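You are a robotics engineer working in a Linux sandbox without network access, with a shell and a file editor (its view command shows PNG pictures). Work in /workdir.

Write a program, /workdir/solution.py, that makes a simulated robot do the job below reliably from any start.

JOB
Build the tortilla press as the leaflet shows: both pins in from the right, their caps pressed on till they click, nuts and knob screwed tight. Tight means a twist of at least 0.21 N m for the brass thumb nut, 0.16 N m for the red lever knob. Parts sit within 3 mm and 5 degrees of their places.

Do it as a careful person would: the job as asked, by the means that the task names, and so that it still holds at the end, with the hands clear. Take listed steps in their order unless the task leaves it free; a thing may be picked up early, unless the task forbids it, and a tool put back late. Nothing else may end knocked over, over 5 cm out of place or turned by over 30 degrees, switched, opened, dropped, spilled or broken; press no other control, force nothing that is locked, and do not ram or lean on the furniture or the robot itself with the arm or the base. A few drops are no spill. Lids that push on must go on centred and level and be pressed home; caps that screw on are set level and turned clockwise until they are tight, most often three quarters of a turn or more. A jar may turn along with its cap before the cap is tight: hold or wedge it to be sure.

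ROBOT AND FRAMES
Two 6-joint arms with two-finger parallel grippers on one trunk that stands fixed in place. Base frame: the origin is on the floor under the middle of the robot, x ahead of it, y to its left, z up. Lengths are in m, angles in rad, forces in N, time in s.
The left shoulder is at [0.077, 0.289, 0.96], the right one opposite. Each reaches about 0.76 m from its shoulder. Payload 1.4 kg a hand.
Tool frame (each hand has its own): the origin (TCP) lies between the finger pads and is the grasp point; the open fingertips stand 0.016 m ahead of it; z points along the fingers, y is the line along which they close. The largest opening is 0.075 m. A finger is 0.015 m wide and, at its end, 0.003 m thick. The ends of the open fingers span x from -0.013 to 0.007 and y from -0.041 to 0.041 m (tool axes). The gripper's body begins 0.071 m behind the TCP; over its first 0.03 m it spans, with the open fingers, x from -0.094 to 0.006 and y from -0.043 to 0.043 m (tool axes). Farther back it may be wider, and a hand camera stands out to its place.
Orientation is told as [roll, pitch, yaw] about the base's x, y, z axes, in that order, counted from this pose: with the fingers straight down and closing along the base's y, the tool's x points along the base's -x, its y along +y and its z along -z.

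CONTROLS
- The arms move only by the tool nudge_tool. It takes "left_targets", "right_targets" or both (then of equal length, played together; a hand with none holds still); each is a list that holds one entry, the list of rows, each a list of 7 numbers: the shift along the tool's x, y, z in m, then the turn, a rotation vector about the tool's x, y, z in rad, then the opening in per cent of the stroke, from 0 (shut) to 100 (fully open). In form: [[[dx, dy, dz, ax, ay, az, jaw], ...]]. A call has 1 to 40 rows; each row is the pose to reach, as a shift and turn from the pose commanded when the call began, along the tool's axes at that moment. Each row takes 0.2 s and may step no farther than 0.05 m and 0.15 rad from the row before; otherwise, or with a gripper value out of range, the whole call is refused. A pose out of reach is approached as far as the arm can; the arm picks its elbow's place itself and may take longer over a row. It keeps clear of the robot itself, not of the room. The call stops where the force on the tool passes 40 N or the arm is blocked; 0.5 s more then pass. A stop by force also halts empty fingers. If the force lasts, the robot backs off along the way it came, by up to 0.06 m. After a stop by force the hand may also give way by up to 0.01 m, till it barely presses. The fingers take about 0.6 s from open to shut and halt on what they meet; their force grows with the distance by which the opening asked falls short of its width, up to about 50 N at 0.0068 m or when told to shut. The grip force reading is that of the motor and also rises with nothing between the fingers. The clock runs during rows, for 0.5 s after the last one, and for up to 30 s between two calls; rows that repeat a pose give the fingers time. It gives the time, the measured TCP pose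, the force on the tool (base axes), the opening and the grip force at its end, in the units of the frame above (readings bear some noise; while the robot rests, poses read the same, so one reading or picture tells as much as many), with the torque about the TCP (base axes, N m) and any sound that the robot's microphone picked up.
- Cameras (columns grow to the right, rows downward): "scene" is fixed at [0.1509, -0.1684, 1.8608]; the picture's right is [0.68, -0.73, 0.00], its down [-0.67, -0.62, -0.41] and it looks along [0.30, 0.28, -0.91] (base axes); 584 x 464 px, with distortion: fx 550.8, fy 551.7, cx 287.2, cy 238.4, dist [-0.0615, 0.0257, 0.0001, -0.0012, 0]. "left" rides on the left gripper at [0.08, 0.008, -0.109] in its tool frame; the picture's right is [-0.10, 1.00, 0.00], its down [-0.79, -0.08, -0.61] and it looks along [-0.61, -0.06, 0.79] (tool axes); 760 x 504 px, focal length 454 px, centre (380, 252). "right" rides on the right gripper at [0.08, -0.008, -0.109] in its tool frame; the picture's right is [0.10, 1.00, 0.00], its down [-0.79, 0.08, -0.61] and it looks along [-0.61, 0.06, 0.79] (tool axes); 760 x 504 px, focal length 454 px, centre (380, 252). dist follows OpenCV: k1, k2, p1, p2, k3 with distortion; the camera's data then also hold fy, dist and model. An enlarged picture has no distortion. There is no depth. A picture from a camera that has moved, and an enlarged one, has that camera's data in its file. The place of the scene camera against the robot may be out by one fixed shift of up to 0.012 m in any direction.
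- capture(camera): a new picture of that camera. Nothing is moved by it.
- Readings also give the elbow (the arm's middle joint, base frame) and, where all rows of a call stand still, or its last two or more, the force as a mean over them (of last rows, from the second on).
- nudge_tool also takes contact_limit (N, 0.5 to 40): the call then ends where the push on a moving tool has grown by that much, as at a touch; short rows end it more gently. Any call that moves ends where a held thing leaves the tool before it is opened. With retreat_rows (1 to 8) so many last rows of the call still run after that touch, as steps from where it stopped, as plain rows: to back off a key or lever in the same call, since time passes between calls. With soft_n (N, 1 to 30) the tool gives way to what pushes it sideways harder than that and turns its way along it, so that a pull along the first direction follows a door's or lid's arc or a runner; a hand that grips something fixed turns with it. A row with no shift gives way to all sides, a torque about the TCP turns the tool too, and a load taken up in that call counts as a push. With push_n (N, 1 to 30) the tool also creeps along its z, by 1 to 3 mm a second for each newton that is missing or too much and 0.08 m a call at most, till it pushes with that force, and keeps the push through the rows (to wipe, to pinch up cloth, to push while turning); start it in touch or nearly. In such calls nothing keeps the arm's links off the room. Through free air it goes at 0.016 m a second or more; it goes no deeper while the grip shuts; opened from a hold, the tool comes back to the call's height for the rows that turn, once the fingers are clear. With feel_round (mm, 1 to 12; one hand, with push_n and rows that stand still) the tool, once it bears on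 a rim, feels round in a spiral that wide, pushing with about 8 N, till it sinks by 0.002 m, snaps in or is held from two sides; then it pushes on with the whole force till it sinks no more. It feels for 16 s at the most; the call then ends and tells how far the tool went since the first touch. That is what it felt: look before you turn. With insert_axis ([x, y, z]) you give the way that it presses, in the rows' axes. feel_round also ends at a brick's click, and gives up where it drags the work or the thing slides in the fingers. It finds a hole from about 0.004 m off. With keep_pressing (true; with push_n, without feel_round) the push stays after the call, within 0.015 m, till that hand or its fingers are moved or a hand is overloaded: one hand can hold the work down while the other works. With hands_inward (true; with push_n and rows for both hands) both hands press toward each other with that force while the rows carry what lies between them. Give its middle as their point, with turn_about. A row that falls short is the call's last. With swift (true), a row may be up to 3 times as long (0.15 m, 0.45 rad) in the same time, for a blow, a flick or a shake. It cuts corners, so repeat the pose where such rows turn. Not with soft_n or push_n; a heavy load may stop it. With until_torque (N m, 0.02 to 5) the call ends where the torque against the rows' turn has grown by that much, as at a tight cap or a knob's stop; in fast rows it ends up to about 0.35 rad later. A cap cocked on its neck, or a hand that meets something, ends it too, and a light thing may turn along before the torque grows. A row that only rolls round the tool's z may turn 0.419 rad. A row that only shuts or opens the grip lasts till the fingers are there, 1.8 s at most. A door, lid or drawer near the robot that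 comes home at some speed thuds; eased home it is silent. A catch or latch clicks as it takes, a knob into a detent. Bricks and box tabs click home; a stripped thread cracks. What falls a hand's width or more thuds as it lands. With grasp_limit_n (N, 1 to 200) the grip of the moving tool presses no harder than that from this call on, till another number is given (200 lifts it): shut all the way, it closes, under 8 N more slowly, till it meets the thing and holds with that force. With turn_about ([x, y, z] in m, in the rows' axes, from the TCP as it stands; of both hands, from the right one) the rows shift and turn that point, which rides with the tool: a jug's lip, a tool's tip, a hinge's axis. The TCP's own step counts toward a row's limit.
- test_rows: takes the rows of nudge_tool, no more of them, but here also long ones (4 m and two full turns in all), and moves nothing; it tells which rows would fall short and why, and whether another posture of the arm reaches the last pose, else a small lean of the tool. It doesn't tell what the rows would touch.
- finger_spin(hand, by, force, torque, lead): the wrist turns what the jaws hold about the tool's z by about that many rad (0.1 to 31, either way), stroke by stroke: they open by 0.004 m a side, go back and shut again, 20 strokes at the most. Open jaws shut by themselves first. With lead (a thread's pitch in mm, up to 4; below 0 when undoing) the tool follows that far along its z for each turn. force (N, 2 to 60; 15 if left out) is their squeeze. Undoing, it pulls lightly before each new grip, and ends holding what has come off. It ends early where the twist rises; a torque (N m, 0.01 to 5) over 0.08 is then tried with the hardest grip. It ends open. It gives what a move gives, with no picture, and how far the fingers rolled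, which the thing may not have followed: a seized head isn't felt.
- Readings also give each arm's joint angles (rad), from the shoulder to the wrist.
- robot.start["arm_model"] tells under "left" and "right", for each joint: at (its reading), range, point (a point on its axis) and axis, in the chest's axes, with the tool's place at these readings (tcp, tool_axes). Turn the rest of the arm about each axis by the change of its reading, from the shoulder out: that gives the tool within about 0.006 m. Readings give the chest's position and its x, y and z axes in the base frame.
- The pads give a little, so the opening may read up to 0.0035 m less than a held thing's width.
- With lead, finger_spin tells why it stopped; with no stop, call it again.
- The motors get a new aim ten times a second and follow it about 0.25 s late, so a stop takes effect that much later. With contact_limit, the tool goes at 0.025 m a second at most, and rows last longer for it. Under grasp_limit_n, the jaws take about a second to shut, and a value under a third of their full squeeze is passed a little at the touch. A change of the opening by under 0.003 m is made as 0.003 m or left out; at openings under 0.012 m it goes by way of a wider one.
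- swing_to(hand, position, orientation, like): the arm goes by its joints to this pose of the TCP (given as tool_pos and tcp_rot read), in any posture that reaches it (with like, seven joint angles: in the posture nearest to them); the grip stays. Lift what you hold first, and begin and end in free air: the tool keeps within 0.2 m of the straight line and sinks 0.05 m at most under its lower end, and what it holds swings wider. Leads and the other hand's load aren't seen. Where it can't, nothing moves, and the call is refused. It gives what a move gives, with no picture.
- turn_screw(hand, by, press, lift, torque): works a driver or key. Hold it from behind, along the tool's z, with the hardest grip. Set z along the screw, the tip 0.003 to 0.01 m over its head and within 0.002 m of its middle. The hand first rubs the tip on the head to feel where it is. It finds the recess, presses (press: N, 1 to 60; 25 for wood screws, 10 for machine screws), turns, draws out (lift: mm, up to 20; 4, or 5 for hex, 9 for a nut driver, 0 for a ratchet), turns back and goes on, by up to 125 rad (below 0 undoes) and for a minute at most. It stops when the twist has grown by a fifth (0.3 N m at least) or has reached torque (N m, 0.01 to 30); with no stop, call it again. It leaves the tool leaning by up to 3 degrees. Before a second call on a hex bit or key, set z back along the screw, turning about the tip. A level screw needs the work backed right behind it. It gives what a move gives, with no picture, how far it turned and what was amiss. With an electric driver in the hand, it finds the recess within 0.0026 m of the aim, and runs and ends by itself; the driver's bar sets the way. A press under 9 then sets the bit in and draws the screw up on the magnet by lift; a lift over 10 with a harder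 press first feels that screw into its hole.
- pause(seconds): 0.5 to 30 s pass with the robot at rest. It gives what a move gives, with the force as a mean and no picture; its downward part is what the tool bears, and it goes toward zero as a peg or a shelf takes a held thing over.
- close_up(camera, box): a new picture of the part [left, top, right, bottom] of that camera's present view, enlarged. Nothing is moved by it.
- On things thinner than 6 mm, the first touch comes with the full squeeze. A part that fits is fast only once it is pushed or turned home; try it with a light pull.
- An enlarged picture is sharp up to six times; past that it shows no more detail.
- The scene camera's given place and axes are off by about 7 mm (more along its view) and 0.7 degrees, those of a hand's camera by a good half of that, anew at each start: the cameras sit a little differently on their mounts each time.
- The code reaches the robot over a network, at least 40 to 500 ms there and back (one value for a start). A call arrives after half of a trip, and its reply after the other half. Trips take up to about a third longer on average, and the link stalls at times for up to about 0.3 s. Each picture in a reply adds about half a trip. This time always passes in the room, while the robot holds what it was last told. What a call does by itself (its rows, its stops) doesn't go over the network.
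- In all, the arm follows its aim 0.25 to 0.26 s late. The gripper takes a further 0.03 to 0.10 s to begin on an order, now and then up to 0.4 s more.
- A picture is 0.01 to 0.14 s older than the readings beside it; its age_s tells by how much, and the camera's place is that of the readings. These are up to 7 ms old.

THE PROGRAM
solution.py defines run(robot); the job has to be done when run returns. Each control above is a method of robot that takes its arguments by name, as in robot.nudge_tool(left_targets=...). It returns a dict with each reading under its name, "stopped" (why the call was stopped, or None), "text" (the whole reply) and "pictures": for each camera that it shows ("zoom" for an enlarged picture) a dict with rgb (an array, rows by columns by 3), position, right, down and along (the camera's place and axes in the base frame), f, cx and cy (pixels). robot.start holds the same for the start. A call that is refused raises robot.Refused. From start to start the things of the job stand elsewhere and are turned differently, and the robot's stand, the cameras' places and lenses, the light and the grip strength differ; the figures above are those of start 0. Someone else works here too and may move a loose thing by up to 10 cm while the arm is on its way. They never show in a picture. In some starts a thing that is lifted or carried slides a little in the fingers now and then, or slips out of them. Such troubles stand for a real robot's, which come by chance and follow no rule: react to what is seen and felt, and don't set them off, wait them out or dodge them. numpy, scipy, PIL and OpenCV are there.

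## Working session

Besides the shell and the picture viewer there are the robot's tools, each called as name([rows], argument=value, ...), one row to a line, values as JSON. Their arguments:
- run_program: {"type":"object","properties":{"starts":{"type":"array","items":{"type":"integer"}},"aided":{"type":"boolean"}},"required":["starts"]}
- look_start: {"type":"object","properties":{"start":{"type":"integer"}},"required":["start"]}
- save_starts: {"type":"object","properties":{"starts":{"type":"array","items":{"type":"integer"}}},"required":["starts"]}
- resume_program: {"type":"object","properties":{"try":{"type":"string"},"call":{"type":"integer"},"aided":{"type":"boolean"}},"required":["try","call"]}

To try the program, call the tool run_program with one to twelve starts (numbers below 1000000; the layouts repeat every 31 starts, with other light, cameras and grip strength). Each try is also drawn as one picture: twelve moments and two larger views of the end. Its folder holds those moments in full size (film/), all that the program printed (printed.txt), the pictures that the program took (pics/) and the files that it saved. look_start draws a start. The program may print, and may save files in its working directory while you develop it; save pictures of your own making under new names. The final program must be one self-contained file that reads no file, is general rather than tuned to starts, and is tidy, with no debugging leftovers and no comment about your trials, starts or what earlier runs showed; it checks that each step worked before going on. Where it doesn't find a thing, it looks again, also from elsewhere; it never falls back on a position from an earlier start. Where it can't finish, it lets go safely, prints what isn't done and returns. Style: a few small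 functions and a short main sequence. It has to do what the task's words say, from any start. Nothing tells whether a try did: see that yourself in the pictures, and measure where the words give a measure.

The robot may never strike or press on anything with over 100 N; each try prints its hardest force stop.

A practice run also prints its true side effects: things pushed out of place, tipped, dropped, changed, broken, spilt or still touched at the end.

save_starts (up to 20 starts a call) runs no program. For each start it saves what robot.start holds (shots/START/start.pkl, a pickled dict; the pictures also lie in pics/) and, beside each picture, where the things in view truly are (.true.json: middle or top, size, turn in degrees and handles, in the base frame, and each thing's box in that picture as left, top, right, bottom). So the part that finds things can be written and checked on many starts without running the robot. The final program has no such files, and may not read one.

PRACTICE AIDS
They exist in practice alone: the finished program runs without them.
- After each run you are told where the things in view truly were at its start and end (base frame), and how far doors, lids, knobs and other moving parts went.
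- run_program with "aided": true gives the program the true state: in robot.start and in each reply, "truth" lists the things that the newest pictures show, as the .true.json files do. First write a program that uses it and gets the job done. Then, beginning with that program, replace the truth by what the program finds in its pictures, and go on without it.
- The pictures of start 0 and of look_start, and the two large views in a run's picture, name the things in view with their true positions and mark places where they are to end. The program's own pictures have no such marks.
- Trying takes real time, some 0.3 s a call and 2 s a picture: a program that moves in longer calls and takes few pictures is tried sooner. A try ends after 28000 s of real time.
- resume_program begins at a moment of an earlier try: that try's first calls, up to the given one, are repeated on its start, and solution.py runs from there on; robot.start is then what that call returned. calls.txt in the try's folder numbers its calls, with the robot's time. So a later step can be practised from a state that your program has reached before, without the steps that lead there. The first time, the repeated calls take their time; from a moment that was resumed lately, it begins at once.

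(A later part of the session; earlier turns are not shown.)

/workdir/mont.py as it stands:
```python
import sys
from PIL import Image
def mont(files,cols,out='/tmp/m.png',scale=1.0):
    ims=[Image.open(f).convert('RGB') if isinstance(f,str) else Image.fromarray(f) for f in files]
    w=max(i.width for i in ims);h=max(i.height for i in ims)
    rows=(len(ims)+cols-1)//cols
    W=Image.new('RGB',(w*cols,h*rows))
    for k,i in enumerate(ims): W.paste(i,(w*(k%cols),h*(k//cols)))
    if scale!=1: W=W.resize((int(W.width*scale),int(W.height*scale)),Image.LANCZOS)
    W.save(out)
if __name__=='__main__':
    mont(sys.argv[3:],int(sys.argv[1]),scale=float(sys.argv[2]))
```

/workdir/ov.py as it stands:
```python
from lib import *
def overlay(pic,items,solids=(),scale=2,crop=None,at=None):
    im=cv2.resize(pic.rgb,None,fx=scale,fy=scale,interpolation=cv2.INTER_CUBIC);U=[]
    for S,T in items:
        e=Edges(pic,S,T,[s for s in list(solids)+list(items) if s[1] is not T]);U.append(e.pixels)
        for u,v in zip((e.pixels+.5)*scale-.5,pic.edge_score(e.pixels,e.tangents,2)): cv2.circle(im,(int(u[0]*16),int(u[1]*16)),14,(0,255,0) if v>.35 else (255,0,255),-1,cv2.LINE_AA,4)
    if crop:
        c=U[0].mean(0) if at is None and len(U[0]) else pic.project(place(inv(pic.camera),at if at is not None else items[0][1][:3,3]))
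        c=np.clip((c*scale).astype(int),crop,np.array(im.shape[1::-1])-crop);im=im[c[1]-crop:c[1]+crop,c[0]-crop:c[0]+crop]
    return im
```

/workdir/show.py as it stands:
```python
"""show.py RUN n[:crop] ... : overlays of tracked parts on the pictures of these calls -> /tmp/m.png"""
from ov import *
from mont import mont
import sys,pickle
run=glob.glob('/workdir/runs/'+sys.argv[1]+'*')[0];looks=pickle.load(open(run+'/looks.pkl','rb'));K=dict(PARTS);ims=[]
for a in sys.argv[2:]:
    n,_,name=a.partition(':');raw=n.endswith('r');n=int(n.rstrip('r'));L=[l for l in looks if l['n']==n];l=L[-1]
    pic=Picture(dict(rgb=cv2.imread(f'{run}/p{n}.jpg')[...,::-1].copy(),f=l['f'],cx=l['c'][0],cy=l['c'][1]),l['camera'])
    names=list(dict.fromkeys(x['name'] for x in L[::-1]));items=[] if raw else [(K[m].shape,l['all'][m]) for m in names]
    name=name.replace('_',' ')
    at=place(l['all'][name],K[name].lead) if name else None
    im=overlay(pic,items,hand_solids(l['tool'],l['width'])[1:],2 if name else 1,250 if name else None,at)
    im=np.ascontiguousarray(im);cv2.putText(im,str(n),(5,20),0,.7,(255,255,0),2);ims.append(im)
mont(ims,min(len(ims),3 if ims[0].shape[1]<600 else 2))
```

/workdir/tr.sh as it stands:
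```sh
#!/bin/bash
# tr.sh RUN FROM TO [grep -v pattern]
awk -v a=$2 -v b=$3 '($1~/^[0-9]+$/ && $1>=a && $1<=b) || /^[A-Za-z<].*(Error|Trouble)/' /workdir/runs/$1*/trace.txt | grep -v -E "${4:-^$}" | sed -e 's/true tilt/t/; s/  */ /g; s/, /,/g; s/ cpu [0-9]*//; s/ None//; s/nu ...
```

```bash
cd /workdir && for r in runs/02[89]*; do echo -n "$(basename $r): "; awk '/> drive.*cap/{c=1} /< drive/{if(c){sub(/.*< drive /,"");sub(/ turn.*/,"");gsub(/offset /,"");gsub(/ +/," ");printf "%s; ",$0};c=0} /snap/{match($0,/F\[[^]]*\]/);printf "SNAP %s ", substr($0,RSTART,RLENGTH)} /< press_together/{sub(/.*offset /,"");sub(/ turn.*/,"");gsub(/ +/," ");printf "END %s | ",$0}' $r/trace.txt; echo; done | cut -c1-520; W=165 ./tr.sh 029_start32 462 700 'see . (base|plate)|park|settled|recheck|watch| \. [lr] [0-9]|align|inspect|locate' | head -60
```

```text
028_start10: True [-0.6 0.5 -0.3]; SNAP F[-2.3, 20.6, -0.4] END [-1.0 3.4 4.8] | 
028_start3: True [-0.1 0.1 0.7]; True [ 0.1 -0.1 0.0]; SNAP F[0.5, 19.6, -0.9] END [-1.0 1.5 2.7] | False [0.2 0.6 7.1]; True [-0.3 -0.2 -0.2]; SNAP F[0.1, 15.8, -1.2] END [-2.1 -1.1 3.7] | 
028_start4: True [-0.1 -0.3 -0.5]; SNAP F[0.3, 15.6, 3.8] END [-0.7 1.4 1.4] | True [-0.3 -0.2 -0.4]; SNAP F[-0.5, 22.5, 0.5] END [-0.8 -0.6 4.0] | 
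028_start5: 
029_start31: True [ 0.2 -0.0 -0.3]; SNAP F[-2.9, 18.2, -2.0] END [-1.4 -0.9 2.1] | 
029_start32: False [0.3 0.0 5.5]; False [ 0.1 -0.4 5.2]; False [ 1.0 -0.3 6.7]; False [-1.9 -1.1 4.2]; False [ 0.5 -2.8 8.7]; False [ 1.1 -0.2 5.7]; False [-1.5 -0.4 5.1]; False [ 0.8 -2.5 8.5]; False [-1.0 -0.8 3.8]; False [-0.9 0.1 3.9]; False [-1.3 -1.5 4.0]; False [-1.0 -0.9 3.6]; True [0.2 0.5 0.3]; END [-0.2 1.7 2.0] | SNAP F[0.2, -13.2, 1.7] END [-0.6 0.1 -2.6] | False [ 1.9 -0.7 6.7]; True [ 0.2 -0.2 0.7]; SNAP F[-2.3, -17.6, 0.2] END [0.7 1.8 1.7] | 
029_start33: True [-0.2 0.2 0.2]; SNAP F[-2.4, 26.0, 3.8] END [-0.1 1.0 0.1] | 
029_start37: True [-0.0 -0.4 -0.9]; SNAP F[-1.6, 14.1, -1.6] END [-1.2 -0.9 0.4] | True [-0.0 0.6 0.0]; SNAP F[-0.3, 14.0, -0.6] END [-0.3 1.3 -1.1] | 
029_start38: True [-0.0 -0.3 -0.3]; SNAP F[-2.8, 19.3, 1.2] END [ 0.5 -1.3 3.0] | True [-0.3 0.2 -1.5]; SNAP F[-1.0, 16.2, 1.1] END [-1.7 0.3 1.0] | 
029_start39: True [-0.2 -0.1 -0.6]; SNAP F[-2.5, -15.5, 1.9] END [-0.4 0.3 0.6] | 
029_start40: True [-1.6 -0.1 -0.6]; SNAP F[-1.0, 14.0, -1.6] END [-1.5 -0.6 0.9] | True [ 0.1 0.1 -1.3]; SNAP F[-1.4, 18.6, -2.0] END [-0.1 -0.2 0.2] | 
029_start42: True [-0.6 0.3 -1.6]; SNAP F[-0.7, 18.2, -0.1] END [-0.7 0.7 0.3] | 
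029_start43: True [-0.1 -0.1 -1.5]; SNAP F[1.0, 20.0, 1.0] END [ 0.9 -0.2 -1.6] | True [-0.3 -0.1 -0.0]; SNAP F[-4.1, 17.9, -1.0] END [-1.8 -0.9 0.3] | 
029_start44: True [ 0.0 -0.2 -0.5]; SNAP F[0.4, 20.7, -0.1] END [0.2 0.7 0.4] | 
029_start45: True [-0.0 0.4 0.3]; True [0.5 2.2 0.6]; SNAP F[-1.7, -20.8, -5.5] END [ 0.9 2.6 -0.2] | True [ 0.3 -0.2 0.7]; SNAP F[-1.9, 20.0, -1.6] END [-2.6 -0.8 -0.4] | 
029_start46: False [ 1.4 -1.3 2.6]; END [ 0.6 -3.2 9.3] | True [-0.1 0.9 0.1]; SNAP F[0.9, 20.1, 0.2] END [-1.1 1.4 -0.3] | 
 462 742.2 . l 2 w18.0 g53.8 F[1.3,4.9,3.1] T[0.1,-0.01,-0.06] 
 463 744.0 . l 4 w34.2 g0.1 F[-0.34,1.09,0.53] T[-0.02,-0.01,0.03] 
 464 745.6 . l 5 w34.2 g0.1 F[1.1,0.6,-1.2] T[-0.04,-0.02,0.01] 
 464 745.6 > set_aside right
 465 751.9 . l 24 w34.2 g0.1 F[0.16,-0.05,-0.73] T[0.01,-0.03,0.0] 
 465 751.9 > put_down station(right)
 465 751.9 > carry station(right)
 466 751.9 NOT r long pin n43 sh0.74 m0.30 [ 0.1 0.1 -0.3] [-0.1 0.0 -0.0] err[3.4 5.2 1.4] t 90 yaw -1.0
 466 751.9 see r first cap n28 sh0.77 m0.76 [-0.0 0.0 0.1] [-0.0 -0.5 -0.0] err[4.8 4.5 1.4] t 93 yaw -177.0
 467 757.5 . r 23 w16.8 g54.2 F[-1.9,-1.05,0.0] T[0.02,-0.04,0.0] 
 467 757.5 < carry
 468 757.5 see r long pin n56 sh0.73 m0.54 [-0.1 0.5 -1.3] [-0.3 0.1 -0.0] err[2.7 3.5 1.3] t 90 yaw -1.0
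 468 757.5 see r first cap n27 sh0.79 m0.82 [ 0.2 -0.0 0.0] [-0.0 -0.4 -0.0] err[3.8 4.3 0.1] t 92 yaw -135.0
 469 759.0 . r 3 w16.8 g54.0 F[-0.7,0.5,0.0] T[-0.02,0.0,0.02] 
 470 760.0 . r 2 w16.8 g53.9 F[-1.1,-1.3,-0.3] T[-0.01,-0.02,-0.02] 
 471 761.2 . r 3 w16.8 g54.4 F[-0.3,-0.4,1.0] T[-0.01,-0.02,-0.03] 
 472 762.1 . r 2 w16.8 g53.6 F[-2.5,-2.4,4.2] T[-0.06,-0.04,0.02] 
 472 762.1 > let_go right
 473 763.1 . r 2 w16.8 g54.0 F[-1.1,-2.9,1.0] T[-0.02,-0.01,-0.02] 
 474 764.4 . r 4 w33.6 g0.0 F[-1.25,-1.07,-0.1] T[-0.03,-0.04,-0.02] 
 475 766.0 . r 5 w33.6 g0.1 F[1.3,1.2,-0.3] T[0.01,0.02,0.02] 
 475 766.0 < free_hands offset [ 59.7 85.8 -45.7] turn [-26.4 15.1 -29.1]
 476 773.4 . r 34 w33.6 g0.1 F[0.54,0.48,0.12] T[0.01,-0.02,-0.01] 
 477 779.0 . l 22 w34.2 g0.0 F[0.21,0.02,0.66] T[0.02,0.0,0.01] 
 479 785.9 . l 28 w34.2 g0.1 F[0.41,-0.11,0.22] T[-0.01,0.0,-0.01] 
 481 793.2 . l 30 w34.2 g0.0 F[-1.3,1.55,-0.07] T[0.01,0.02,0.0] 
 482 793.2 see l first cap n109 sh0.74 m0.67 [ 0.6 -0.1 1.6] [-0.6 0.2 0.0] err[ 3.6 4.5 -0.4] t 90 yaw -151.0
 483 800.7 . l 27 w34.2 g0.1 F[-0.79,1.45,0.47] T[0.02,0.04,-0.01] 
 484 800.7 see l first cap n83 sh0.75 m0.68 [ 1.6 -0.2 0.6] [ 0.8 -0.6 -0.0] err[ 3.9 4.3 -1.9] t 90 yaw -151.0
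 484 800.7 > fit_cap seat of first cap
 484 800.7 > press_cap seat of first cap seat of long pin
 484 800.7 > make_room long pin []
 484 800.7 < make_room [[[station(left)],]]
 484 800.7 > fetch first cap
 485 808.2 . l 26 w34.2 g0.0 F[-1.86,1.54,-0.15] T[-0.01,0.04,-0.01] 
 486 808.2 see l first cap n104 sh0.76 m0.67 [-0.2 0.2 0.1] [-0.1 -0.1 0.0] err[ 4.0 4.2 -1.9] t 90 yaw -151.0
 487 813.4 . l 16 w34.2 g0.0 F[0.4,0.3,0.46] T[-0.04,-0.02,-0.01] 
 488 813.4 see l first cap n109 sh0.77 m0.57 [-1.0 0.7 -0.4] [0.3 0.3 0.0] err[ 4.0 4.3 -1.2] t 90 yaw -151.0
 488 813.4 > make_room first cap [,,]
 488 813.4 > plan_fetch first cap [station(right)]
 488 813.4 < plan_fetch [[[station(right),station(right)],]]
 488 813.4 < make_room [[[station(right),station(right)],]]
 488 813.4 > pick_up first cap station(right)
 488 813.4 > take_hold right first cap
 489 824.9 . l 40 w34.2 g0.0 F[0.38,-0.14,0.12] T[0.0,0.0,-0.02] 
 490 832.9 . r 37 w33.6 g0.2 F[0.37,0.35,0.45] T[-0.03,0.01,-0.03] 
 491 832.9 see r long pin n71 sh0.76 m0.60 [ 0.5 0.1 -1.0] [-0.1 0.3 -0.0] err[2.7 3.3 1.3] t 90 yaw -1.0
 491 832.9 see r first cap n63 sh0.78 m0.75 [-0.6 -0.2 -0.6] [ 0.0 -0.1 -0.0] err[ 3.9 4.5 -0.8] t 90 yaw -151.0
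 492 834.4 . r 3 w33.6 g0.1 F[-1.2,-0.4,0.2] T[-0.02,-0.02,-0.01] 
 493 835.4 . r 2 w33.6 g0.1 F[1.4,0.8,-0.2] T[0.01,0.01,-0.03] 
 494 836.3 . r 2 w33.6 g0.0 F[-1.8,-1.9,-0.3] T[0.0,0.01,0.05] 
 495 836.3 see r long pin n66 sh0.74 m0.56 [ 0.4 0.1 -0.6] [-0.1 0.2 -0.0] err[2.9 3.2 1.2] t 90 yaw -1.0
 495 836.3 see r first cap n63 sh0.78 m0.72 [-0.2 0.1 -0.2] [-0.0 0.0 -0.0] err[ 4.0 4.6 -0.7] t 90 yaw -151.0
 496 837.6 . r 2 w33.6 g0.1 F[0.8,0.3,0.8] T[-0.01,0.01,-0.01] 
 497 838.5 . r 2 w33.6 g0.0 F[0.3,-0.5,0.4] T[0.01,0.04,-0.01] 
 498 839.5 . r 2 w33.6 g0.0 F[-2.4,-0.8,0.2] T[0.0,0.02,-0.01] 
 499 840.4 . r 2 w33.6 g0.1 F[-1.5,-2.0,0.0] T[0.01,-0.02,-0.01] 
 500 841.8 . r 4 w16.8 g53.8 F[-1.9,-1.18,-0.08] T[0.01,0.0,0.02] 
 501 843.0 . r 3 w16.8 g53.6 F[-0.8,-1.1,-0.8] T[0.01,0.02,0.03] 
 502 844.3 . r 4 w16.8 g54.0 F[0.2,0.6,0.3] T[0.01,0.01,0.03] 
```

```bash
cd /workdir; W=165 ./tr.sh 029_start32 262 300 'see . (plate)|park|settled|recheck' | head -64; python show.py 029_start32 298:first_cap 300:first_cap 313:first_cap 298r:first_cap 300r:first_cap 313r:first_cap
```

```text
 262 541.2 . r 40 w16.8 g54.1 F[-0.5,-1.7,0.3] T[0.02,-0.01,-0.03] 
 263 543.1 . r 7 w16.8 g54.5 F[-0.01,0.31,0.4] T[0.02,0.04,-0.03] 
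 263 543.1 < carry
 263 543.1 > align right seat of first cap 2
 264 543.1 see r base n362 sh0.74 m0.54 [ 1.1 -2.0 -1.4] [ 0.0 -0.3 0.4] err[ 2.9 3.9 -0.7] t 0 yaw 89.0
 264 543.1 see r long pin n55 sh0.76 m0.51 [-0.1 -0.5 0.2] [-0.2 0.2 -0.0] err[2.7 2.0 1.6] t 90 yaw -1.0
 264 543.1 see r first cap n27 sh0.80 m0.70 [ 0.3 0.0 -0.1] [ 0.0 -0.5 -0.0] err[4.6 3.9 0.9] t 90 yaw 179.0
 264 543.1 > watch right seat of first cap
 265 553.2 . l 36 w35.1 g0.0 F[-0.99,0.27,-0.16] T[0.01,-0.01,0.0] 
 266 553.2 see l base n82 sh0.78 m0.68 [1.0 1.6 0.5] [ 0.2 -0.1 -0.1] err[ 2.9 4.0 -0.7] t 0 yaw 89.0
 266 553.2 see l first cap n73 sh0.79 m0.73 [-1.8 0.3 1.3] [-0.3 0.2 0.0] err[4.4 2.7 2.2] t 90 yaw 179.0
 266 553.2 < watch [base,plate,first cap] offset [-0.9 -0.2 34.0] turn [ 0.4 -0.0 0.0]
 267 554.5 . r 2 w16.8 g53.9 F[-0.2,-1.1,0.9] T[0.01,-0.02,0.01] 
 268 555.4 . r 2 w16.8 g54.2 F[0.5,-0.2,-0.8] T[0.01,0.03,0.0] 
 269 556.4 . r 2 w16.8 g54.4 F[0.2,0.3,-0.5] T[0.02,-0.01,-0.02] 
 270 557.3 . r 2 w16.8 g53.9 F[0.5,-0.1,-1.5] T[0.0,0.03,0.0] 
 270 557.3 > watch right seat of first cap
 271 563.4 . l 18 w35.1 g0.0 F[0.46,-0.44,-0.4] T[0.01,0.0,0.02] 
 272 563.4 see l base n152 sh0.70 m0.53 [-0.6 0.6 0.3] [0.1 0.0 0.0] err[ 2.9 3.9 -0.7] t 0 yaw 89.0
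 272 563.4 < watch [base,plate,first cap] offset [ 0.0 -0.6 19.3] turn [-0.3 -0.1 -0.2]
 273 564.6 . r 2 w16.8 g54.0 F[0.3,0.1,-1.2] T[-0.03,-0.03,0.0] 
 273 564.6 > watch right seat of first cap
 274 568.6 . l 7 w35.1 g0.1 F[1.48,-0.21,0.26] T[-0.03,0.01,-0.02] 
 275 568.6 see l base n125 sh0.71 m0.56 [0.1 0.5 0.1] [ 0.1 -0.0 -0.0] err[ 3.0 3.9 -0.7] t 0 yaw 89.0
 275 568.6 see l first cap n43 sh0.78 m0.69 [ 0.1 -0.2 -0.2] [-0.2 -0.3 -0.0] err[4.5 2.6 1.8] t 90 yaw 179.0
 275 568.6 < watch [base,plate,first cap] offset [ 0.1 0.1 19.1] turn [-0.2 -0.2 -0.2]
 276 569.9 . r 2 w16.8 g54.0 F[-0.3,0.6,0.2] T[0.02,0.0,-0.01] 
 276 569.9 < align offset [ 0.0 0.8 18.9] turn [-0.2 -0.2 -0.2]
 276 569.9 > regrasp seat of long pin [left]
 276 569.9 > take_hold left long pin
 277 577.1 . l 30 w35.1 g0.0 F[-0.39,0.16,0.07] T[0.02,0.01,-0.01] 
 278 577.1 see l base n201 sh0.75 m0.60 [-0.2 -1.0 -1.3] [-0.0 0.1 -0.0] err[ 2.8 4.3 -0.7] t 0 yaw 89.0
 278 577.1 see l long pin n67 sh0.71 m0.54 [0.2 0.0 0.2] [-0.0 -0.0 0.0] err[2.6 2.3 1.6] t 90 yaw -1.0
 279 578.5 . l 3 w35.1 g0.2 F[0.3,0.2,1.0] T[0.06,0.02,-0.02] 
 280 579.5 . l 2 w35.1 g0.1 F[-0.3,0.2,0.9] T[-0.03,0.02,0.01] 
 281 579.5 see l base n190 sh0.75 m0.60 [-0.2 0.4 0.1] [ 0.1 0.2 -0.1] err[ 2.8 4.2 -0.7] t 0 yaw 89.0
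 281 579.5 see l long pin n65 sh0.65 m0.56 [0.0 0.1 0.2] [-0.0 -0.0 0.0] err[2.6 2.3 1.5] t 90 yaw -1.0
 282 580.6 . l 2 w35.1 g0.1 F[0.8,1.1,0.9] T[0.03,0.0,0.0] 
 283 582.0 . l 4 w18.0 g54.0 F[0.7,0.62,1.59] T[0.04,-0.03,0.02] 
 283 582.0 < regrasp left offset [-0.2 -0.4 -0.0] turn [-0.1 0.1 0.0]
 283 582.0 > peck right seat of first cap 4
 283 582.0 > align right seat of first cap 2
 284 582.0 see r base n372 sh0.73 m0.53 [-0.5 0.1 -0.2] [-0.2 -0.1 -0.1] err[ 2.9 3.3 -0.7] t 0 yaw 89.0
 284 582.0 NOT r long pin n41 sh0.61 m0.16 [-0.1 -0.0 0.1] [ 0.0 0.0 -0.0] err[2.6 3.4 1.5] t 90 yaw 0.0
 284 582.0 see r first cap n32 sh0.78 m0.74 [ 0.2 0.0 -0.2] [ 0.1 0.0 -0.0] err[3.9 3.5 1.6] t 90 yaw 179.0
 284 582.0 > watch right seat of first cap
 284 582.0 < watch [] offset [-0.4 1.0 15.5] turn [-0.3 -0.2 0.1]
 285 583.2 . r 2 w16.8 g54.5 F[-0.2,1.2,-0.6] T[-0.02,-0.03,0.02] 
 286 584.2 . r 2 w16.8 g53.9 F[0.7,-0.1,-0.8] T[0.0,-0.02,-0.05] 
 287 585.2 . r 2 w16.8 g53.8 F[0.0,-0.7,0.4] T[0.0,0.0,-0.05] 
 287 585.2 > watch right seat of first cap
 287 585.2 < watch [] offset [-0.4 0.4 15.8] turn [-0.1 -0.1 -0.2]
 288 586.1 . r 2 w16.8 g53.7 F[-0.18,-0.98,0.59] T[0.0,-0.01,0.01] 
 289 587.1 . r 2 w16.8 g54.1 F[-0.1,-0.2,-0.8] T[0.02,-0.03,0.03] 
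 289 587.1 < align offset [-0.0 -0.4 16.0] turn [-0.2 -0.1 -0.2]
 290 588.0 . r 2 w16.8 g54.0 F[0.6,-1.1,0.9] T[0.0,-0.02,0.0] 
 290 588.0 > drive right seat of first cap 4
 291 589.0 . r 2 w16.8 g53.8 F[0.2,-1.3,0.0] T[-0.01,-0.02,-0.02] 
 292 590.0 . r 2 w16.8 g54.2 F[-1.4,-1.5,0.2] T[0.01,0.01,-0.01] 
 293 590.9 . r 2 w16.8 g54.2 F[-0.6,-1.4,0.4] T[0.02,0.01,0.01] 
 294 591.9 . r 2 w16.8 g54.0 F[-1.5,-3.3,2.4] T[0.06,-0.01,0.05] 
 295 592.8 . r 2 w16.8 g54.2 F[-1.6,-2.4,3.3] T[-0.01,0.01,0.08] 
 296 593.8 . r 2 w16.8 g53.6 F[-4.5,-3.6,4.1] T[0.09,0.03,0.11] 
 297 594.8 . r 2 w16.8 g54.2 F[-2.2,-1.8,0.8] T[-0.04,-0.03,0.01] 
```

View /tmp/m.png

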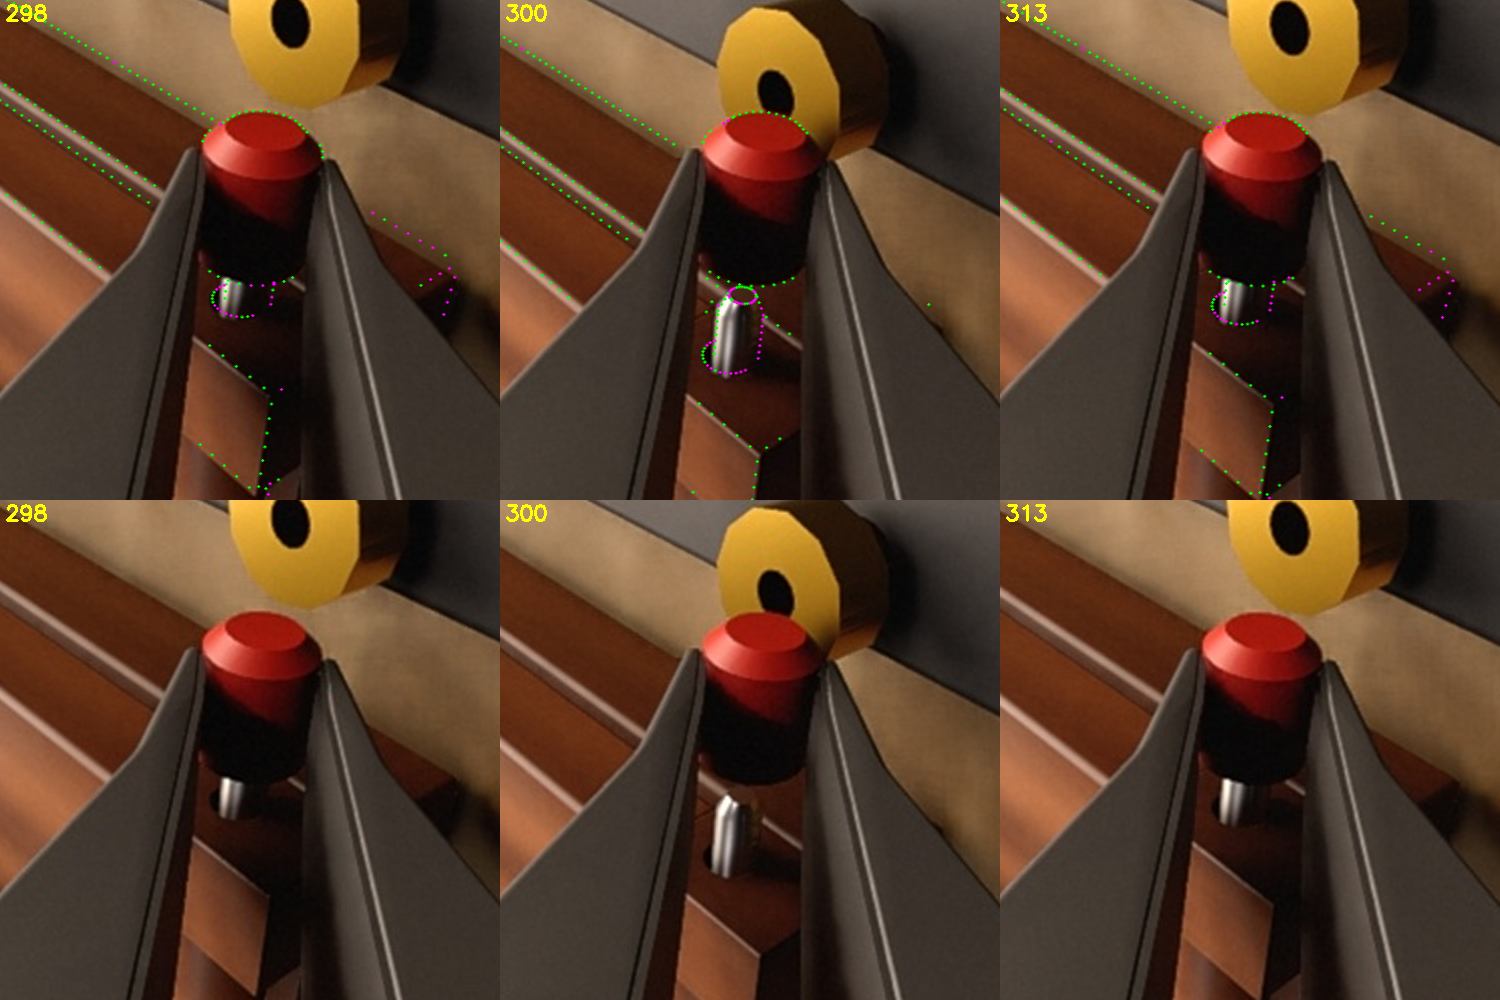

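```bash
cd /workdir; W=170 ./tr.sh 029_start32 1120 1260 'see . (plate|long|first|block|fork)|NOT . (plate|long|first|block)|park|recheck|watch|> stroke|align|inspect|locate' | awk 'NR>25' | head -120
```

```text
1134 2123.9 < stroke -0.001057 offset [-0.0 -0.0 0.8] turn [ 0.0 -0.0 -0.0]
1135 2125.7 . l 6 w26.1 g53.6 F[0.3,-0.24,0.35] T[-0.11,0.11,-0.01] 
1135 2125.7 < stroke -0.01143 offset [-0.0 0.0 0.7] turn [ 0.0 -0.0 -0.0]
1136 2127.5 . l 6 w26.1 g54.4 F[-0.79,0.64,1.58] T[-0.16,0.11,-0.04] 
1136 2127.5 < stroke -0.04216 offset [0.0 0.0 0.7] turn [ 0.0 -0.0 -0.0]
1137 2129.4 . l 6 w26.1 g54.4 F[-0.05,0.11,-0.07] T[-0.06,0.2,-0.01] 
1137 2129.4 < stroke -0.01054 offset [ 0.0 -0.0 0.6] turn [ 0.0 -0.0 -0.0]
1138 2131.2 . l 6 w26.1 g53.8 F[-1.31,0.49,1.08] T[0.03,0.18,-0.04] 
1138 2131.2 < stroke -0.03925 offset [0.0 0.0 0.6] turn [ 0.0 -0.0 -0.0]
1139 2131.2 see l base n166 sh0.73 m0.60 [0.5 0.0 0.6] [-0.0 -0.2 0.1] err[ 2.6 1.3 -1.3] t 0 yaw 89.0
1139 2131.2 see l second nut n80 sh0.77 m0.58 [ 0.4 -0.1 0.2] [0.0 0.1 0.0] err[ 2.6 2.0 -2.6] t 0 yaw 102.0
1140 2135.1 . l 15 w36.0 g0.1 F[0.7,0.0,0.5] T[-0.01,0.03,0.0] 
1141 2136.4 . l 4 w26.1 g53.8 F[1.48,0.34,0.64] T[0.06,0.0,0.02] 
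1142 2138.2 . l 6 w26.1 g54.2 F[0.59,-0.33,0.28] T[-0.03,-0.01,0.07] 
1142 2138.2 < stroke 0.06953 offset [0.0 0.0 0.7] turn [-0.0 0.0 0.0]
1143 2140.0 . l 6 w26.1 g54.1 F[0.53,-0.12,0.54] T[-0.03,0.11,0.07] 
1143 2140.0 < stroke 0.06974 offset [0.0 0.0 0.6] turn [-0.0 0.0 0.0]
1144 2141.9 . l 6 w26.1 g54.2 F[0.63,-0.07,0.36] T[0.01,0.24,0.07] 
1144 2141.9 < stroke 0.07055 offset [ 0.0 -0.0 0.6] turn [-0.0 0.0 0.0]
1145 2143.7 . l 6 w26.1 g54.1 F[0.25,1.0,3.34] T[0.02,0.11,0.03] 
1145 2143.7 < stroke 0.03048 offset [0.0 0.0 0.5] turn [-0.0 0.0 0.0]
1146 2145.7 . l 6 w25.8 g54.3 F[-1.62,0.35,0.67] T[-0.06,-0.09,0.03] 
1146 2145.7 < stroke 0.02896 offset [0.0 0.0 0.5] turn [-0.0 0.0 0.0]
1147 2145.7 see l base n183 sh0.73 m0.60 [ 0.2 -0.3 0.0] [-0.1 -0.1 0.1] err[ 2.5 1.3 -1.3] t 0 yaw 89.0
1147 2145.7 see l second nut n71 sh0.79 m0.56 [ 0.3 -0.1 -0.1] [-0.0 0.0 0.0] err[ 2.5 2.0 -2.9] t 0 yaw 27.0
1148 2149.6 . l 15 w36.0 g0.1 F[-0.1,-0.8,-0.5] T[0.04,0.03,-0.02] 
1149 2151.0 . l 4 w27.0 g54.3 F[-1.47,1.43,4.81] T[0.06,0.14,-0.04] 
1150 2152.7 . l 6 w27.0 g54.1 F[-0.05,0.39,0.07] T[-0.06,-0.05,0.0] 
1150 2152.7 < stroke -0.0009658 offset [-0.0 -0.0 0.3] turn [-0.0 0.0 0.0]
1151 2154.5 . l 6 w27.0 g53.8 F[0.36,-0.09,-0.04] T[-0.12,0.27,0.0] 
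1151 2154.5 < stroke -0.001311 offset [-0.0 0.0 0.3] turn [-0.0 0.0 0.0]
1152 2156.3 . l 6 w27.0 g53.8 F[-0.99,-0.1,0.0] T[-0.21,0.16,-0.02] 
1152 2156.3 < stroke -0.02282 offset [-0.0 -0.0 0.2] turn [-0.0 0.0 0.0]
1153 2158.1 . l 6 w27.0 g54.2 F[-1.93,0.42,0.3] T[0.01,-0.14,-0.06] 
1153 2158.1 < stroke -0.06008 offset [-0.0 0.0 0.2] turn [-0.0 0.0 0.0]
1154 2159.9 . l 6 w27.0 g54.1 F[-0.09,-0.3,0.33] T[-0.02,0.22,0.02] 
1154 2159.9 < stroke 0.02007 offset [-0.0 -0.0 0.1] turn [-0.0 0.0 0.0]
1155 2159.9 see l base n159 sh0.72 m0.59 [1.4 0.4 0.8] [ 0.1 -0.3 0.0] err[ 2.5 1.3 -1.3] t 0 yaw 90.0
1155 2159.9 see l second nut n73 sh0.78 m0.55 [ 0.3 -0.0 0.2] [-0.1 -0.0 -0.0] err[ 2.4 2.0 -2.0] t 0 yaw -42.0
1156 2163.9 . l 15 w36.0 g0.0 F[1.4,-0.2,0.3] T[0.01,0.03,0.0] 
1157 2165.3 . l 4 w25.2 g54.1 F[1.92,0.22,1.42] T[0.04,0.29,0.0] 
1158 2167.0 . l 6 w25.2 g54.6 F[0.74,-0.36,0.67] T[0.15,0.19,-0.01] 
1158 2167.0 < stroke -0.00748 offset [0.0 0.0 0.2] turn [0.0 0.0 0.0]
1159 2168.8 . l 6 w25.2 g53.9 F[-1.87,0.81,0.53] T[-0.1,-0.32,0.07] 
1159 2168.8 < stroke 0.06799 offset [0.0 0.0 0.2] turn [0.0 0.0 0.0]
1160 2170.7 . l 6 w25.2 g54.1 F[-2.87,1.43,1.31] T[-0.01,-0.35,0.05] 
1160 2170.7 < stroke 0.04927 offset [-0.0 -0.0 0.1] turn [0.0 0.0 0.0]
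1161 2172.5 . l 6 w25.2 g53.7 F[-2.93,1.36,0.94] T[-0.14,-0.27,0.04] 
1161 2172.5 < stroke 0.03749 offset [0.0 0.0 0.1] turn [0.0 0.0 0.0]
1162 2174.3 . l 6 w25.2 g54.4 F[-0.04,0.64,1.95] T[0.15,-0.16,-0.04] 
1162 2174.3 < stroke -0.03806 offset [-0.0 0.0 0.0] turn [0.0 0.0 0.0]
1163 2174.3 see l base n165 sh0.70 m0.57 [1.0 0.3 1.0] [ 0.0 -0.3 0.1] err[ 2.5 1.3 -1.3] t 0 yaw 90.0
1163 2174.3 see l second nut n70 sh0.78 m0.58 [ 0.2 -0.0 -0.1] [-0.0 0.0 -0.0] err[ 2.4 2.0 -2.3] t 0 yaw -114.0
1164 2178.2 . l 15 w35.4 g0.1 F[1.3,-0.3,0.3] T[-0.03,0.01,-0.01] 
1165 2179.6 . l 4 w27.0 g53.5 F[3.04,0.47,0.02] T[-0.1,0.25,-0.02] 
1166 2181.3 . l 6 w27.0 g53.7 F[0.01,0.25,0.44] T[-0.12,-0.04,0.07] 
1166 2181.3 < stroke 0.06817 offset [ 0.0 0.0 -0.1] turn [ 0.0 -0.0 0.0]
1167 2183.1 . l 6 w27.0 g54.2 F[-3.42,0.74,3.89] T[0.02,0.0,0.17] 
1167 2183.1 < stroke 0.1703 offset [ 0.0 0.0 -0.1] turn [ 0.0 -0.0 0.0]
1168 2184.6 . l 4 w27.0 g53.5 F[-1.71,0.41,2.67] T[0.07,0.1,0.22] 
1168 2184.6 < stroke 0.2212 offset [ 0.0 0.0 -0.1] turn [ 0.0 -0.0 0.0]
1169 2186.0 . l 4 w27.0 g54.1 F[-2.12,0.52,3.56] T[0.08,0.13,0.26] 
1169 2186.0 < stroke 0.2614 offset [ 0.0 0.0 -0.1] turn [ 0.0 -0.0 0.0]
1170 2187.4 . l 4 w27.0 g54.4 F[-1.14,-0.07,2.06] T[0.05,0.1,0.21] 
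1170 2187.4 < stroke 0.2109 offset [ 0.0 0.0 -0.1] turn [ 0.0 -0.0 0.0]
1171 2187.4 see l base n125 sh0.66 m0.55 [-0.3 -0.6 -0.3] [-0.1 -0.1 0.2] err[ 2.5 1.3 -1.3] t 0 yaw 90.0
1171 2187.4 see l second nut n73 sh0.78 m0.57 [ 0.3 -0.2 -0.1] [-0.0 0.1 0.0] err[ 2.6 2.1 -2.5] t 0 yaw -145.0
1172 2189.1 . l 4 w26.7 g54.0 F[-0.13,-0.05,2.61] T[0.05,0.01,0.19] 
1172 2189.1 < stroke 0.1907 offset [ 0.0 0.0 -0.2] turn [ 0.0 -0.0 -0.0]
1173 2190.7 . l 4 w26.4 g54.1 F[-0.87,-0.02,0.74] T[-0.02,0.15,-0.02] 
1173 2190.7 < stroke -0.02005 offset [ 0.0 0.0 -0.2] turn [ 0.0 -0.0 -0.0]
1174 2192.1 . l 4 w26.1 g53.7 F[-1.87,0.2,1.37] T[0.04,-0.09,0.06] 
1174 2192.1 < stroke 0.06044 offset [ 0.0 0.0 -0.2] turn [ 0.0 -0.0 -0.0]
1175 2193.9 . l 6 w25.2 g54.0 F[-1.76,0.1,3.0] T[0.11,0.23,0.24] 
1175 2193.9 < stroke 0.242 offset [ 0.0 0.0 -0.2] turn [ 0.0 -0.0 -0.0]
1176 2197.3 . l 14 w35.1 g0.1 F[0.7,0.5,-0.6] T[0.01,0.01,0.0] 
1177 2198.7 . l 4 w26.7 g54.1 F[1.11,1.28,1.99] T[-0.19,0.18,-0.06] 
1178 2200.0 . l 4 w26.7 g54.0 F[-0.96,-0.46,0.17] T[0.18,-0.05,0.21] 
1178 2200.0 < stroke 0.2125 offset [ 0.0 0.0 -0.2] turn [ 0.0 -0.0 -0.0]
1179 2200.0 see l base n155 sh0.70 m0.55 [-1.5 -1.0 1.5] [ 0.5 -0.0 0.5] err[ 2.5 1.5 -1.3] t 0 yaw 90.0
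1179 2200.0 see l second nut n67 sh0.77 m0.55 [ 0.5 -0.0 -0.3] [0.0 0.0 0.0] err[ 2.5 2.5 -2.8] t 0 yaw -150.0
1180 2201.8 . l 4 w26.4 g53.8 F[-0.22,-0.08,1.32] T[-0.04,-0.06,0.17] 
1180 2201.8 < stroke 0.1693 offset [-0.0 -0.0 -0.5] turn [ 0.0 -0.0 0.0]
1181 2203.2 . l 4 w25.8 g54.1 F[-0.83,0.52,1.39] T[-0.07,0.03,0.02] 
1181 2203.2 < stroke 0.01902 offset [-0.0 -0.0 -0.5] turn [ 0.0 -0.0 0.0]
1182 2204.6 . l 4 w25.5 g53.6 F[-0.77,0.68,1.24] T[-0.01,-0.02,-0.05] 
1182 2204.6 < stroke -0.05017 offset [-0.0 0.0 -0.5] turn [ 0.0 -0.0 0.0]
1183 2206.5 . l 6 w25.2 g53.9 F[-2.32,-1.29,2.61] T[0.22,0.24,0.43] 
1183 2206.5 < stroke 0.4336 offset [-0.0 0.0 -0.5] turn [ 0.0 -0.0 0.0]
1184 2207.9 . l 4 w25.5 g54.2 F[-1.68,-0.8,4.51] T[0.18,0.34,0.58] 
1184 2207.9 < stroke 0.5831 offset [-0.0 0.0 -0.5] turn [ 0.0 -0.0 0.0]
1184 2207.9 < tighten -0.55 offset [-0.0 0.0 -0.5] turn [ 0.0 -0.0 0.0]
1184 2207.9 > tighten left seat of second nut -0.55 0.1
1185 2210.4 . l 9 w35.4 g0.1 F[0.4,0.2,-0.4] T[0.01,0.02,0.01] 
1186 2211.7 . l 4 w27.0 g54.0 F[-0.1,2.04,3.43] T[-0.25,0.18,-0.1] 
1187 2213.1 . l 4 w27.0 g53.6 F[1.99,-1.71,0.22] T[0.06,0.06,0.41] 
1187 2213.1 < stroke 0.4109 offset [-0.0 0.0 -0.5] turn [ 0.0 -0.0 0.0]
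1188 2213.1 see l base n116 sh0.69 m0.57 [-1.1 -1.4 0.3] [-0.2 0.1 0.3] err[ 2.5 1.6 -1.3] t 0 yaw 89.0
1188 2213.1 see l second nut n68 sh0.77 m0.57 [ 0.2 -0.0 0.4] [-0.0 0.1 0.0] err[ 2.5 2.4 -2.4] t 0 yaw -159.0
1189 2214.8 . l 4 w27.0 g54.2 F[4.29,-2.96,0.14] T[0.1,0.13,0.37] 
1189 2214.8 < stroke 0.3716 offset [-0.0 -0.0 -0.2] turn [ 0.0 -0.0 0.0]
1190 2216.2 . l 4 w26.7 g54.1 F[4.88,-2.69,-0.11] T[0.0,0.14,0.34] 
1190 2216.2 < stroke 0.3402 offset [-0.0 -0.0 -0.2] turn [ 0.0 -0.0 0.0]
1191 2217.7 . l 4 w26.7 g54.2 F[2.45,-1.62,0.02] T[-0.04,-0.06,0.22] 
1191 2217.7 < stroke 0.2193 offset [-0.0 -0.0 -0.2] turn [ 0.0 -0.0 0.0]
1192 2219.1 . l 4 w26.4 g53.6 F[1.65,-0.84,-0.18] T[-0.09,0.02,0.12] 
1192 2219.1 < stroke 0.1187 offset [-0.0 -0.0 -0.2] turn [ 0.0 -0.0 0.0]
1193 2220.5 . l 4 w25.8 g54.1 F[-0.21,0.36,0.19] T[0.02,-0.01,0.03] 
1193 2220.5 < stroke 0.03027 offset [-0.0 -0.0 -0.2] turn [ 0.0 -0.0 0.0]
1194 2220.5 see l base n122 sh0.71 m0.56 [-0.6 -0.9 0.1] [-0.1 -0.1 0.3] err[ 3.6 1.6 -1.3] t 0 yaw 90.0
1194 2220.5 see l second nut n70 sh0.78 m0.59 [ 0.3 0.0 -0.1] [-0.1 0.1 0.0] err[ 3.5 1.5 -2.5] t 0 yaw -159.0
1195 2222.3 . l 4 w25.2 g54.1 F[-0.44,-0.52,0.31] T[-0.13,-0.04,0.18] 
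1195 2222.3 < stroke 0.178 offset [-0.0 -0.0 -0.3] turn [ 0.0 -0.0 -0.0]
1196 2223.7 . l 4 w25.2 g54.0 F[-0.8,-0.79,1.17] T[0.13,0.3,0.39] 
1196 2223.7 < stroke TROUBLE the fingers have lost the second nut
1196 2223.7 < tighten TROUBLE the fingers have lost the second nut
1196 2223.7 < screw_on TROUBLE the fingers have lost the second nut
1196 2223.7 PRINT second nut: the fingers have lost the second nut 
1196 2223.7 == checkpoint trouble
1196 2223.7 > free_hands seat of second nut
```

```bash
cd /workdir && grep -h STOP runs/029_start*/trace.txt | sed 's/  */ /g' | cut -c1-260 | head -20; W=170 ./tr.sh 029_start32 1212 1254 'see . (plate|long|first|block|fork)|NOT . (plate|long|first|block)|park|recheck|watch|> stroke|< stroke [-0]|align|inspect|locate|settled' | head -70
```

```text
1254 2344.0 . nudge l 6 w0.0 g37.4 F[-1.81, 1.11, 0.54] T[0.0, 0.03, 0.0] STOP stopped in row 5 (left hand): the held thing left the tool; the commanded pose is now the measured one stopped in row 5 (left hand): the held thing left the tool; the commanded pose
1315 2468.6 . nudge l 2 w0.0 g41.2 F[0.5, -0.1, -0.4] T[-0.03, -0.01, -0.02] STOP stopped in row 2 (left hand): the held thing left the tool; the commanded pose is now the measured one stopped in row 2 (left hand): the held thing left the tool; the commanded p
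1347 2531.0 . nudge l 4 w0.0 g41.0 F[-3.1, 2.96, 0.53] T[-0.01, 0.0, 0.01] STOP stopped in row 4 (left hand): the held thing left the tool; the commanded pose is now the measured one stopped in row 4 (left hand): the held thing left the tool; the commanded pos
1381 2604.4 . nudge l 4 w0.0 g39.2 F[-1.83, -0.16, 0.67] T[0.01, 0.01, 0.02] STOP stopped in row 3 (left hand): the held thing left the tool; the commanded pose is now the measured one stopped in row 3 (left hand): the held thing left the tool; the commanded p
 56 176.4 . nudge l 4 w0.0 g12.9 F[-0.8, -0.5, -0.1] T[0.01, 0.0, 0.02] STOP stopped in row 4 (left hand): the held thing left the tool; the commanded pose is now the measured one stopped in row 4 (left hand): the held thing left the tool; the commanded pose i
 430 1061.4 . nudge l 29 w0.0 g40.5 F[1.2, 0.3, 1.0] T[-0.01, 0.06, 0.01] STOP stopped in row 23 (left hand): the held thing left the tool; the commanded pose is now the measured one heard: thud stopped in row 23 (left hand): the held thing left the tool; the 
 356 800.5 . nudge l 40 w0.0 g35.2 F[0.4, -0.4, -0.4] T[0.01, 0.03, 0.0] STOP stopped in row 6 (left hand): the held thing left the tool; the commanded pose is now the measured one stopped in row 6 (left hand): the held thing left the tool; the commanded pose 
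1212 2260.9 . l 2 w43.2 g0.0 F[1.1,-0.6,-0.3] T[0.01,0.0,0.02] 
1213 2260.9 see l base n171 sh0.68 m0.57 [ 1.2 -1.0 -0.1] [ 0.1 -0.3 0.1] err[ 3.6 1.9 -1.3] t 0 yaw 90.0
1213 2260.9 see l second nut n109 sh0.77 m0.63 [-0.0 -0.1 0.7] [-0.1 -0.0 0.0] err[ 3.3 1.9 -2.2] t 0 yaw -160.0
1214 2262.2 . l 2 w42.9 g0.0 F[-2.7,3.4,1.5] T[-0.21,-0.08,-0.02] 
1215 2263.2 . l 2 w42.9 g0.1 F[-3.7,3.9,2.8] T[-0.33,-0.16,-0.1] 
1216 2264.2 . l 2 w42.9 g0.0 F[-3.5,6.1,3.1] T[-0.43,-0.19,-0.12] 
1217 2265.1 . l 2 w42.6 g0.0 F[-3.4,6.7,3.1] T[-0.53,-0.26,-0.13] 
1218 2266.5 . l 4 w27.0 g54.0 F[-1.3,3.76,5.37] T[-0.21,0.17,-0.06] 
1218 2266.5 < regrasp left offset [0.2 0.1 0.1] turn [-0.1 0.1 0.0]
1218 2266.5 > tighten left seat of second nut 0 [0] 0.25
1219 2268.3 . l 6 w26.4 g54.0 F[-1.03,1.27,2.29] T[0.0,-0.05,0.25] 
1220 2268.3 see l base n139 sh0.74 m0.54 [ 1.7 -0.1 -1.0] [-0.2 -0.2 -0.2] err[ 3.6 1.8 -1.3] t 0 yaw 90.0
1220 2268.3 see l second nut n86 sh0.78 m0.60 [ 0.0 -0.0 0.5] [-0.1 0.1 -0.0] err[ 3.5 1.7 -1.7] t 0 yaw -160.0
1221 2270.0 . l 4 w26.1 g53.6 F[0.73,0.86,-0.05] T[0.02,0.0,0.14] 
1222 2271.4 . l 4 w25.8 g54.1 F[0.6,0.18,0.07] T[-0.06,0.02,0.01] 
1223 2273.2 . l 6 w25.5 g54.2 F[0.67,-1.59,0.06] T[0.22,0.1,0.66] 
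1224 2274.6 . l 4 w26.1 g54.0 F[0.36,-1.43,0.79] T[0.19,0.1,0.62] 
1224 2274.6 < tighten -0.68 offset [0.0 0.0 0.5] turn [-0.0 -0.0 -0.0]
1224 2274.6 > tighten left seat of second nut -0.68 0.1
1225 2277.7 . l 12 w35.7 g0.1 F[-16.3,7.7,13.6] T[-0.14,-1.59,-1.12] 
1226 2279.0 . l 4 w0.0 g41.9 F[-1.2,0.3,-0.06] T[0.02,0.03,0.01] 
1227 2280.4 . l 4 w0.0 g41.4 F[-10.14,2.75,13.66] T[-0.04,-0.06,-0.01] 
1227 2280.4 < stroke TROUBLE the fingers have lost the second nut
1227 2280.4 < tighten TROUBLE the fingers have lost the second nut
1227 2280.4 < screw_on TROUBLE the fingers have lost the second nut
1227 2280.4 PRINT second nut: the fingers have lost the second nut 
1227 2280.4 == checkpoint trouble
1227 2280.4 > free_hands seat of second nut
1227 2280.4 > let_go left base
1228 2281.3 . l 2 w0.0 g41.6 F[-2.0,3.2,3.9] T[-0.02,-0.03,0.0] 
1229 2282.7 . l 4 w42.6 g0.1 F[-2.44,4.16,5.28] T[-0.44,0.04,0.12] 
1230 2284.2 . l 5 w43.2 g0.1 F[1.6,0.1,-0.6] T[0.05,-0.02,0.02] 
1230 2284.2 < free_hands offset [0.0 0.0 0.5] turn [-0.0 -0.0 -0.0]
1231 2289.0 . l 18 w43.2 g0.1 F[-0.03,0.04,-0.54] T[-0.06,0.01,0.01] 
1232 2289.0 see l base n420 sh0.45 m0.35 [-3.7 -0.9 0.9] [-0.1 0.4 -0.1] err[-0.4 6.9 -1.3] t 0 yaw 87.0
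1233 2295.7 . l 26 w43.2 g0.0 F[-0.04,0.03,0.21] T[-0.02,0.0,0.0] 
1234 2295.7 see l base n532 sh0.65 m0.49 [-2.8 1.5 1.8] [-0.3 0.2 -0.7] err[-0.4 6.8 -1.3] t 0 yaw 87.0
1235 2302.4 . l 26 w43.2 g0.0 F[-0.61,0.1,0.63] T[0.04,0.01,-0.02] 
1236 2302.4 NOT l base n74 sh0.35 m0.17 [3.9 2.1 0.4] [ 0.2 -0.7 0.1] err[-0.4 6.8 -1.3] t 0 yaw 87.0
1236 2302.4 NOT l second nut n89 sh0.37 m0.16 [ 1.5 -3.0 1.3] [-0.4 -0.1 0.0] err[-3.5 11.6 -1.8] t 0 yaw -168.0
1237 2309.7 . l 29 w43.2 g0.1 F[-0.38,0.02,0.46] T[-0.02,0.01,0.02] 
1238 2309.7 see l base n121 sh0.66 m0.53 [-3.2 1.3 1.3] [ 0.3 0.6 -0.1] err[-0.4 6.8 -1.3] t 0 yaw 87.0
1238 2309.7 see l second nut n91 sh0.68 m0.63 [-1.3 -0.4 -0.9] [ 0.1 -0.2 -0.0] err[-3.3 11.5 -2.2] t 0 yaw -168.0
1239 2317.6 . l 32 w43.2 g0.1 F[1.03,-0.33,-0.21] T[-0.03,0.03,-0.02] 
1240 2317.6 NOT l base n67 sh0.39 m0.13 [-2.4 -1.1 0.6] [-0.1 0.3 0.1] err[-0.4 6.8 -1.3] t 0 yaw 87.0
1240 2317.6 NOT l second nut n101 sh0.52 m0.10 [ 1.0 -2.1 1.1] [-0.3 -0.1 0.0] err[-3.3 11.5 -2.2] t 0 yaw -168.0
1241 2326.0 . l 34 w43.2 g0.0 F[-1.8,0.01,-0.2] T[0.0,0.01,-0.03] 
1242 2326.0 see l base n337 sh0.60 m0.38 [-2.9 1.7 0.3] [ 0.2 0.8 -0.6] err[-0.4 6.8 -1.3] t 0 yaw 87.0
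1242 2326.0 see l second nut n104 sh0.72 m0.61 [-0.9 -2.1 1.3] [-0.0 -0.3 0.0] err[-2.5 10.9 -2.2] t 0 yaw -168.0
1242 2326.0 > screw_on seat of second nut
1242 2326.0 > regrasp seat of second nut [left,right]
1242 2326.0 > make_room second nut []
1242 2326.0 < make_room [[[station(left)],]]
1242 2326.0 > take_hold left second nut
1243 2333.5 . l 24 w43.2 g0.0 F[0.15,-0.39,0.43] T[-0.02,0.01,-0.01] 
1244 2333.5 see l base n151 sh0.64 m0.42 [1.0 3.2 0.7] [ 0.3 0.0 -0.4] err[-0.4 6.7 -1.2] t 0 yaw 87.0
1244 2333.5 see l second nut n110 sh0.68 m0.61 [-0.7 -0.8 1.1] [ 0.0 -0.1 -0.0] err[-2.3 10.7 -1.4] t 0 yaw -168.0
1245 2335.0 . l 3 w43.2 g0.0 F[-1.1,0.6,1.3] T[-0.02,0.05,-0.02] 
1246 2335.9 . l 2 w43.2 g0.1 F[-3.2,0.9,-0.9] T[-0.02,-0.02,-0.04] 
1247 2335.9 see l base n157 sh0.69 m0.49 [1.8 2.5 0.6] [ 0.3 -0.1 -0.5] err[-0.4 6.6 -1.3] t 0 yaw 87.0
1247 2335.9 see l second nut n110 sh0.68 m0.64 [-0.4 -0.5 0.2] [ 0.0 -0.1 -0.0] err[-2.3 10.7 -1.3] t 0 yaw -168.0
1248 2337.2 . l 2 w43.2 g0.1 F[-1.3,0.6,0.5] T[0.02,0.02,0.03] 
1249 2338.2 . l 2 w43.2 g0.1 F[-0.6,0.3,0.4] T[0.03,0.0,0.0] 
1250 2339.1 . l 2 w43.2 g0.0 F[0.4,0.1,-0.8] T[-0.01,0.01,0.02] 
1251 2340.5 . l 4 w26.1 g54.3 F[-0.74,0.49,3.92] T[-0.11,0.04,0.06] 
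1251 2340.5 < regrasp left offset [-0.8 -0.9 1.0] turn [ 0.4 -0.2 0.0]
1251 2340.5 > tighten left seat of second nut 0 [0] 0.25
1252 2342.3 . l 6 w25.8 g53.6 F[-2.79,0.83,4.65] T[-0.2,0.01,-0.01] 
1253 2342.3 see l base n158 sh0.66 m0.50 [1.8 2.7 0.1] [ 0.1 -0.1 -0.5] err[-0.5 6.6 -1.3] t 0 yaw 87.0
1253 2342.3 see l second nut n83 sh0.65 m0.57 [-0.1 -0.1 0.6] [ 0.2 -0.1 0.0] err[-3.4 11.2 -0.7] t 0 yaw -168.0
```

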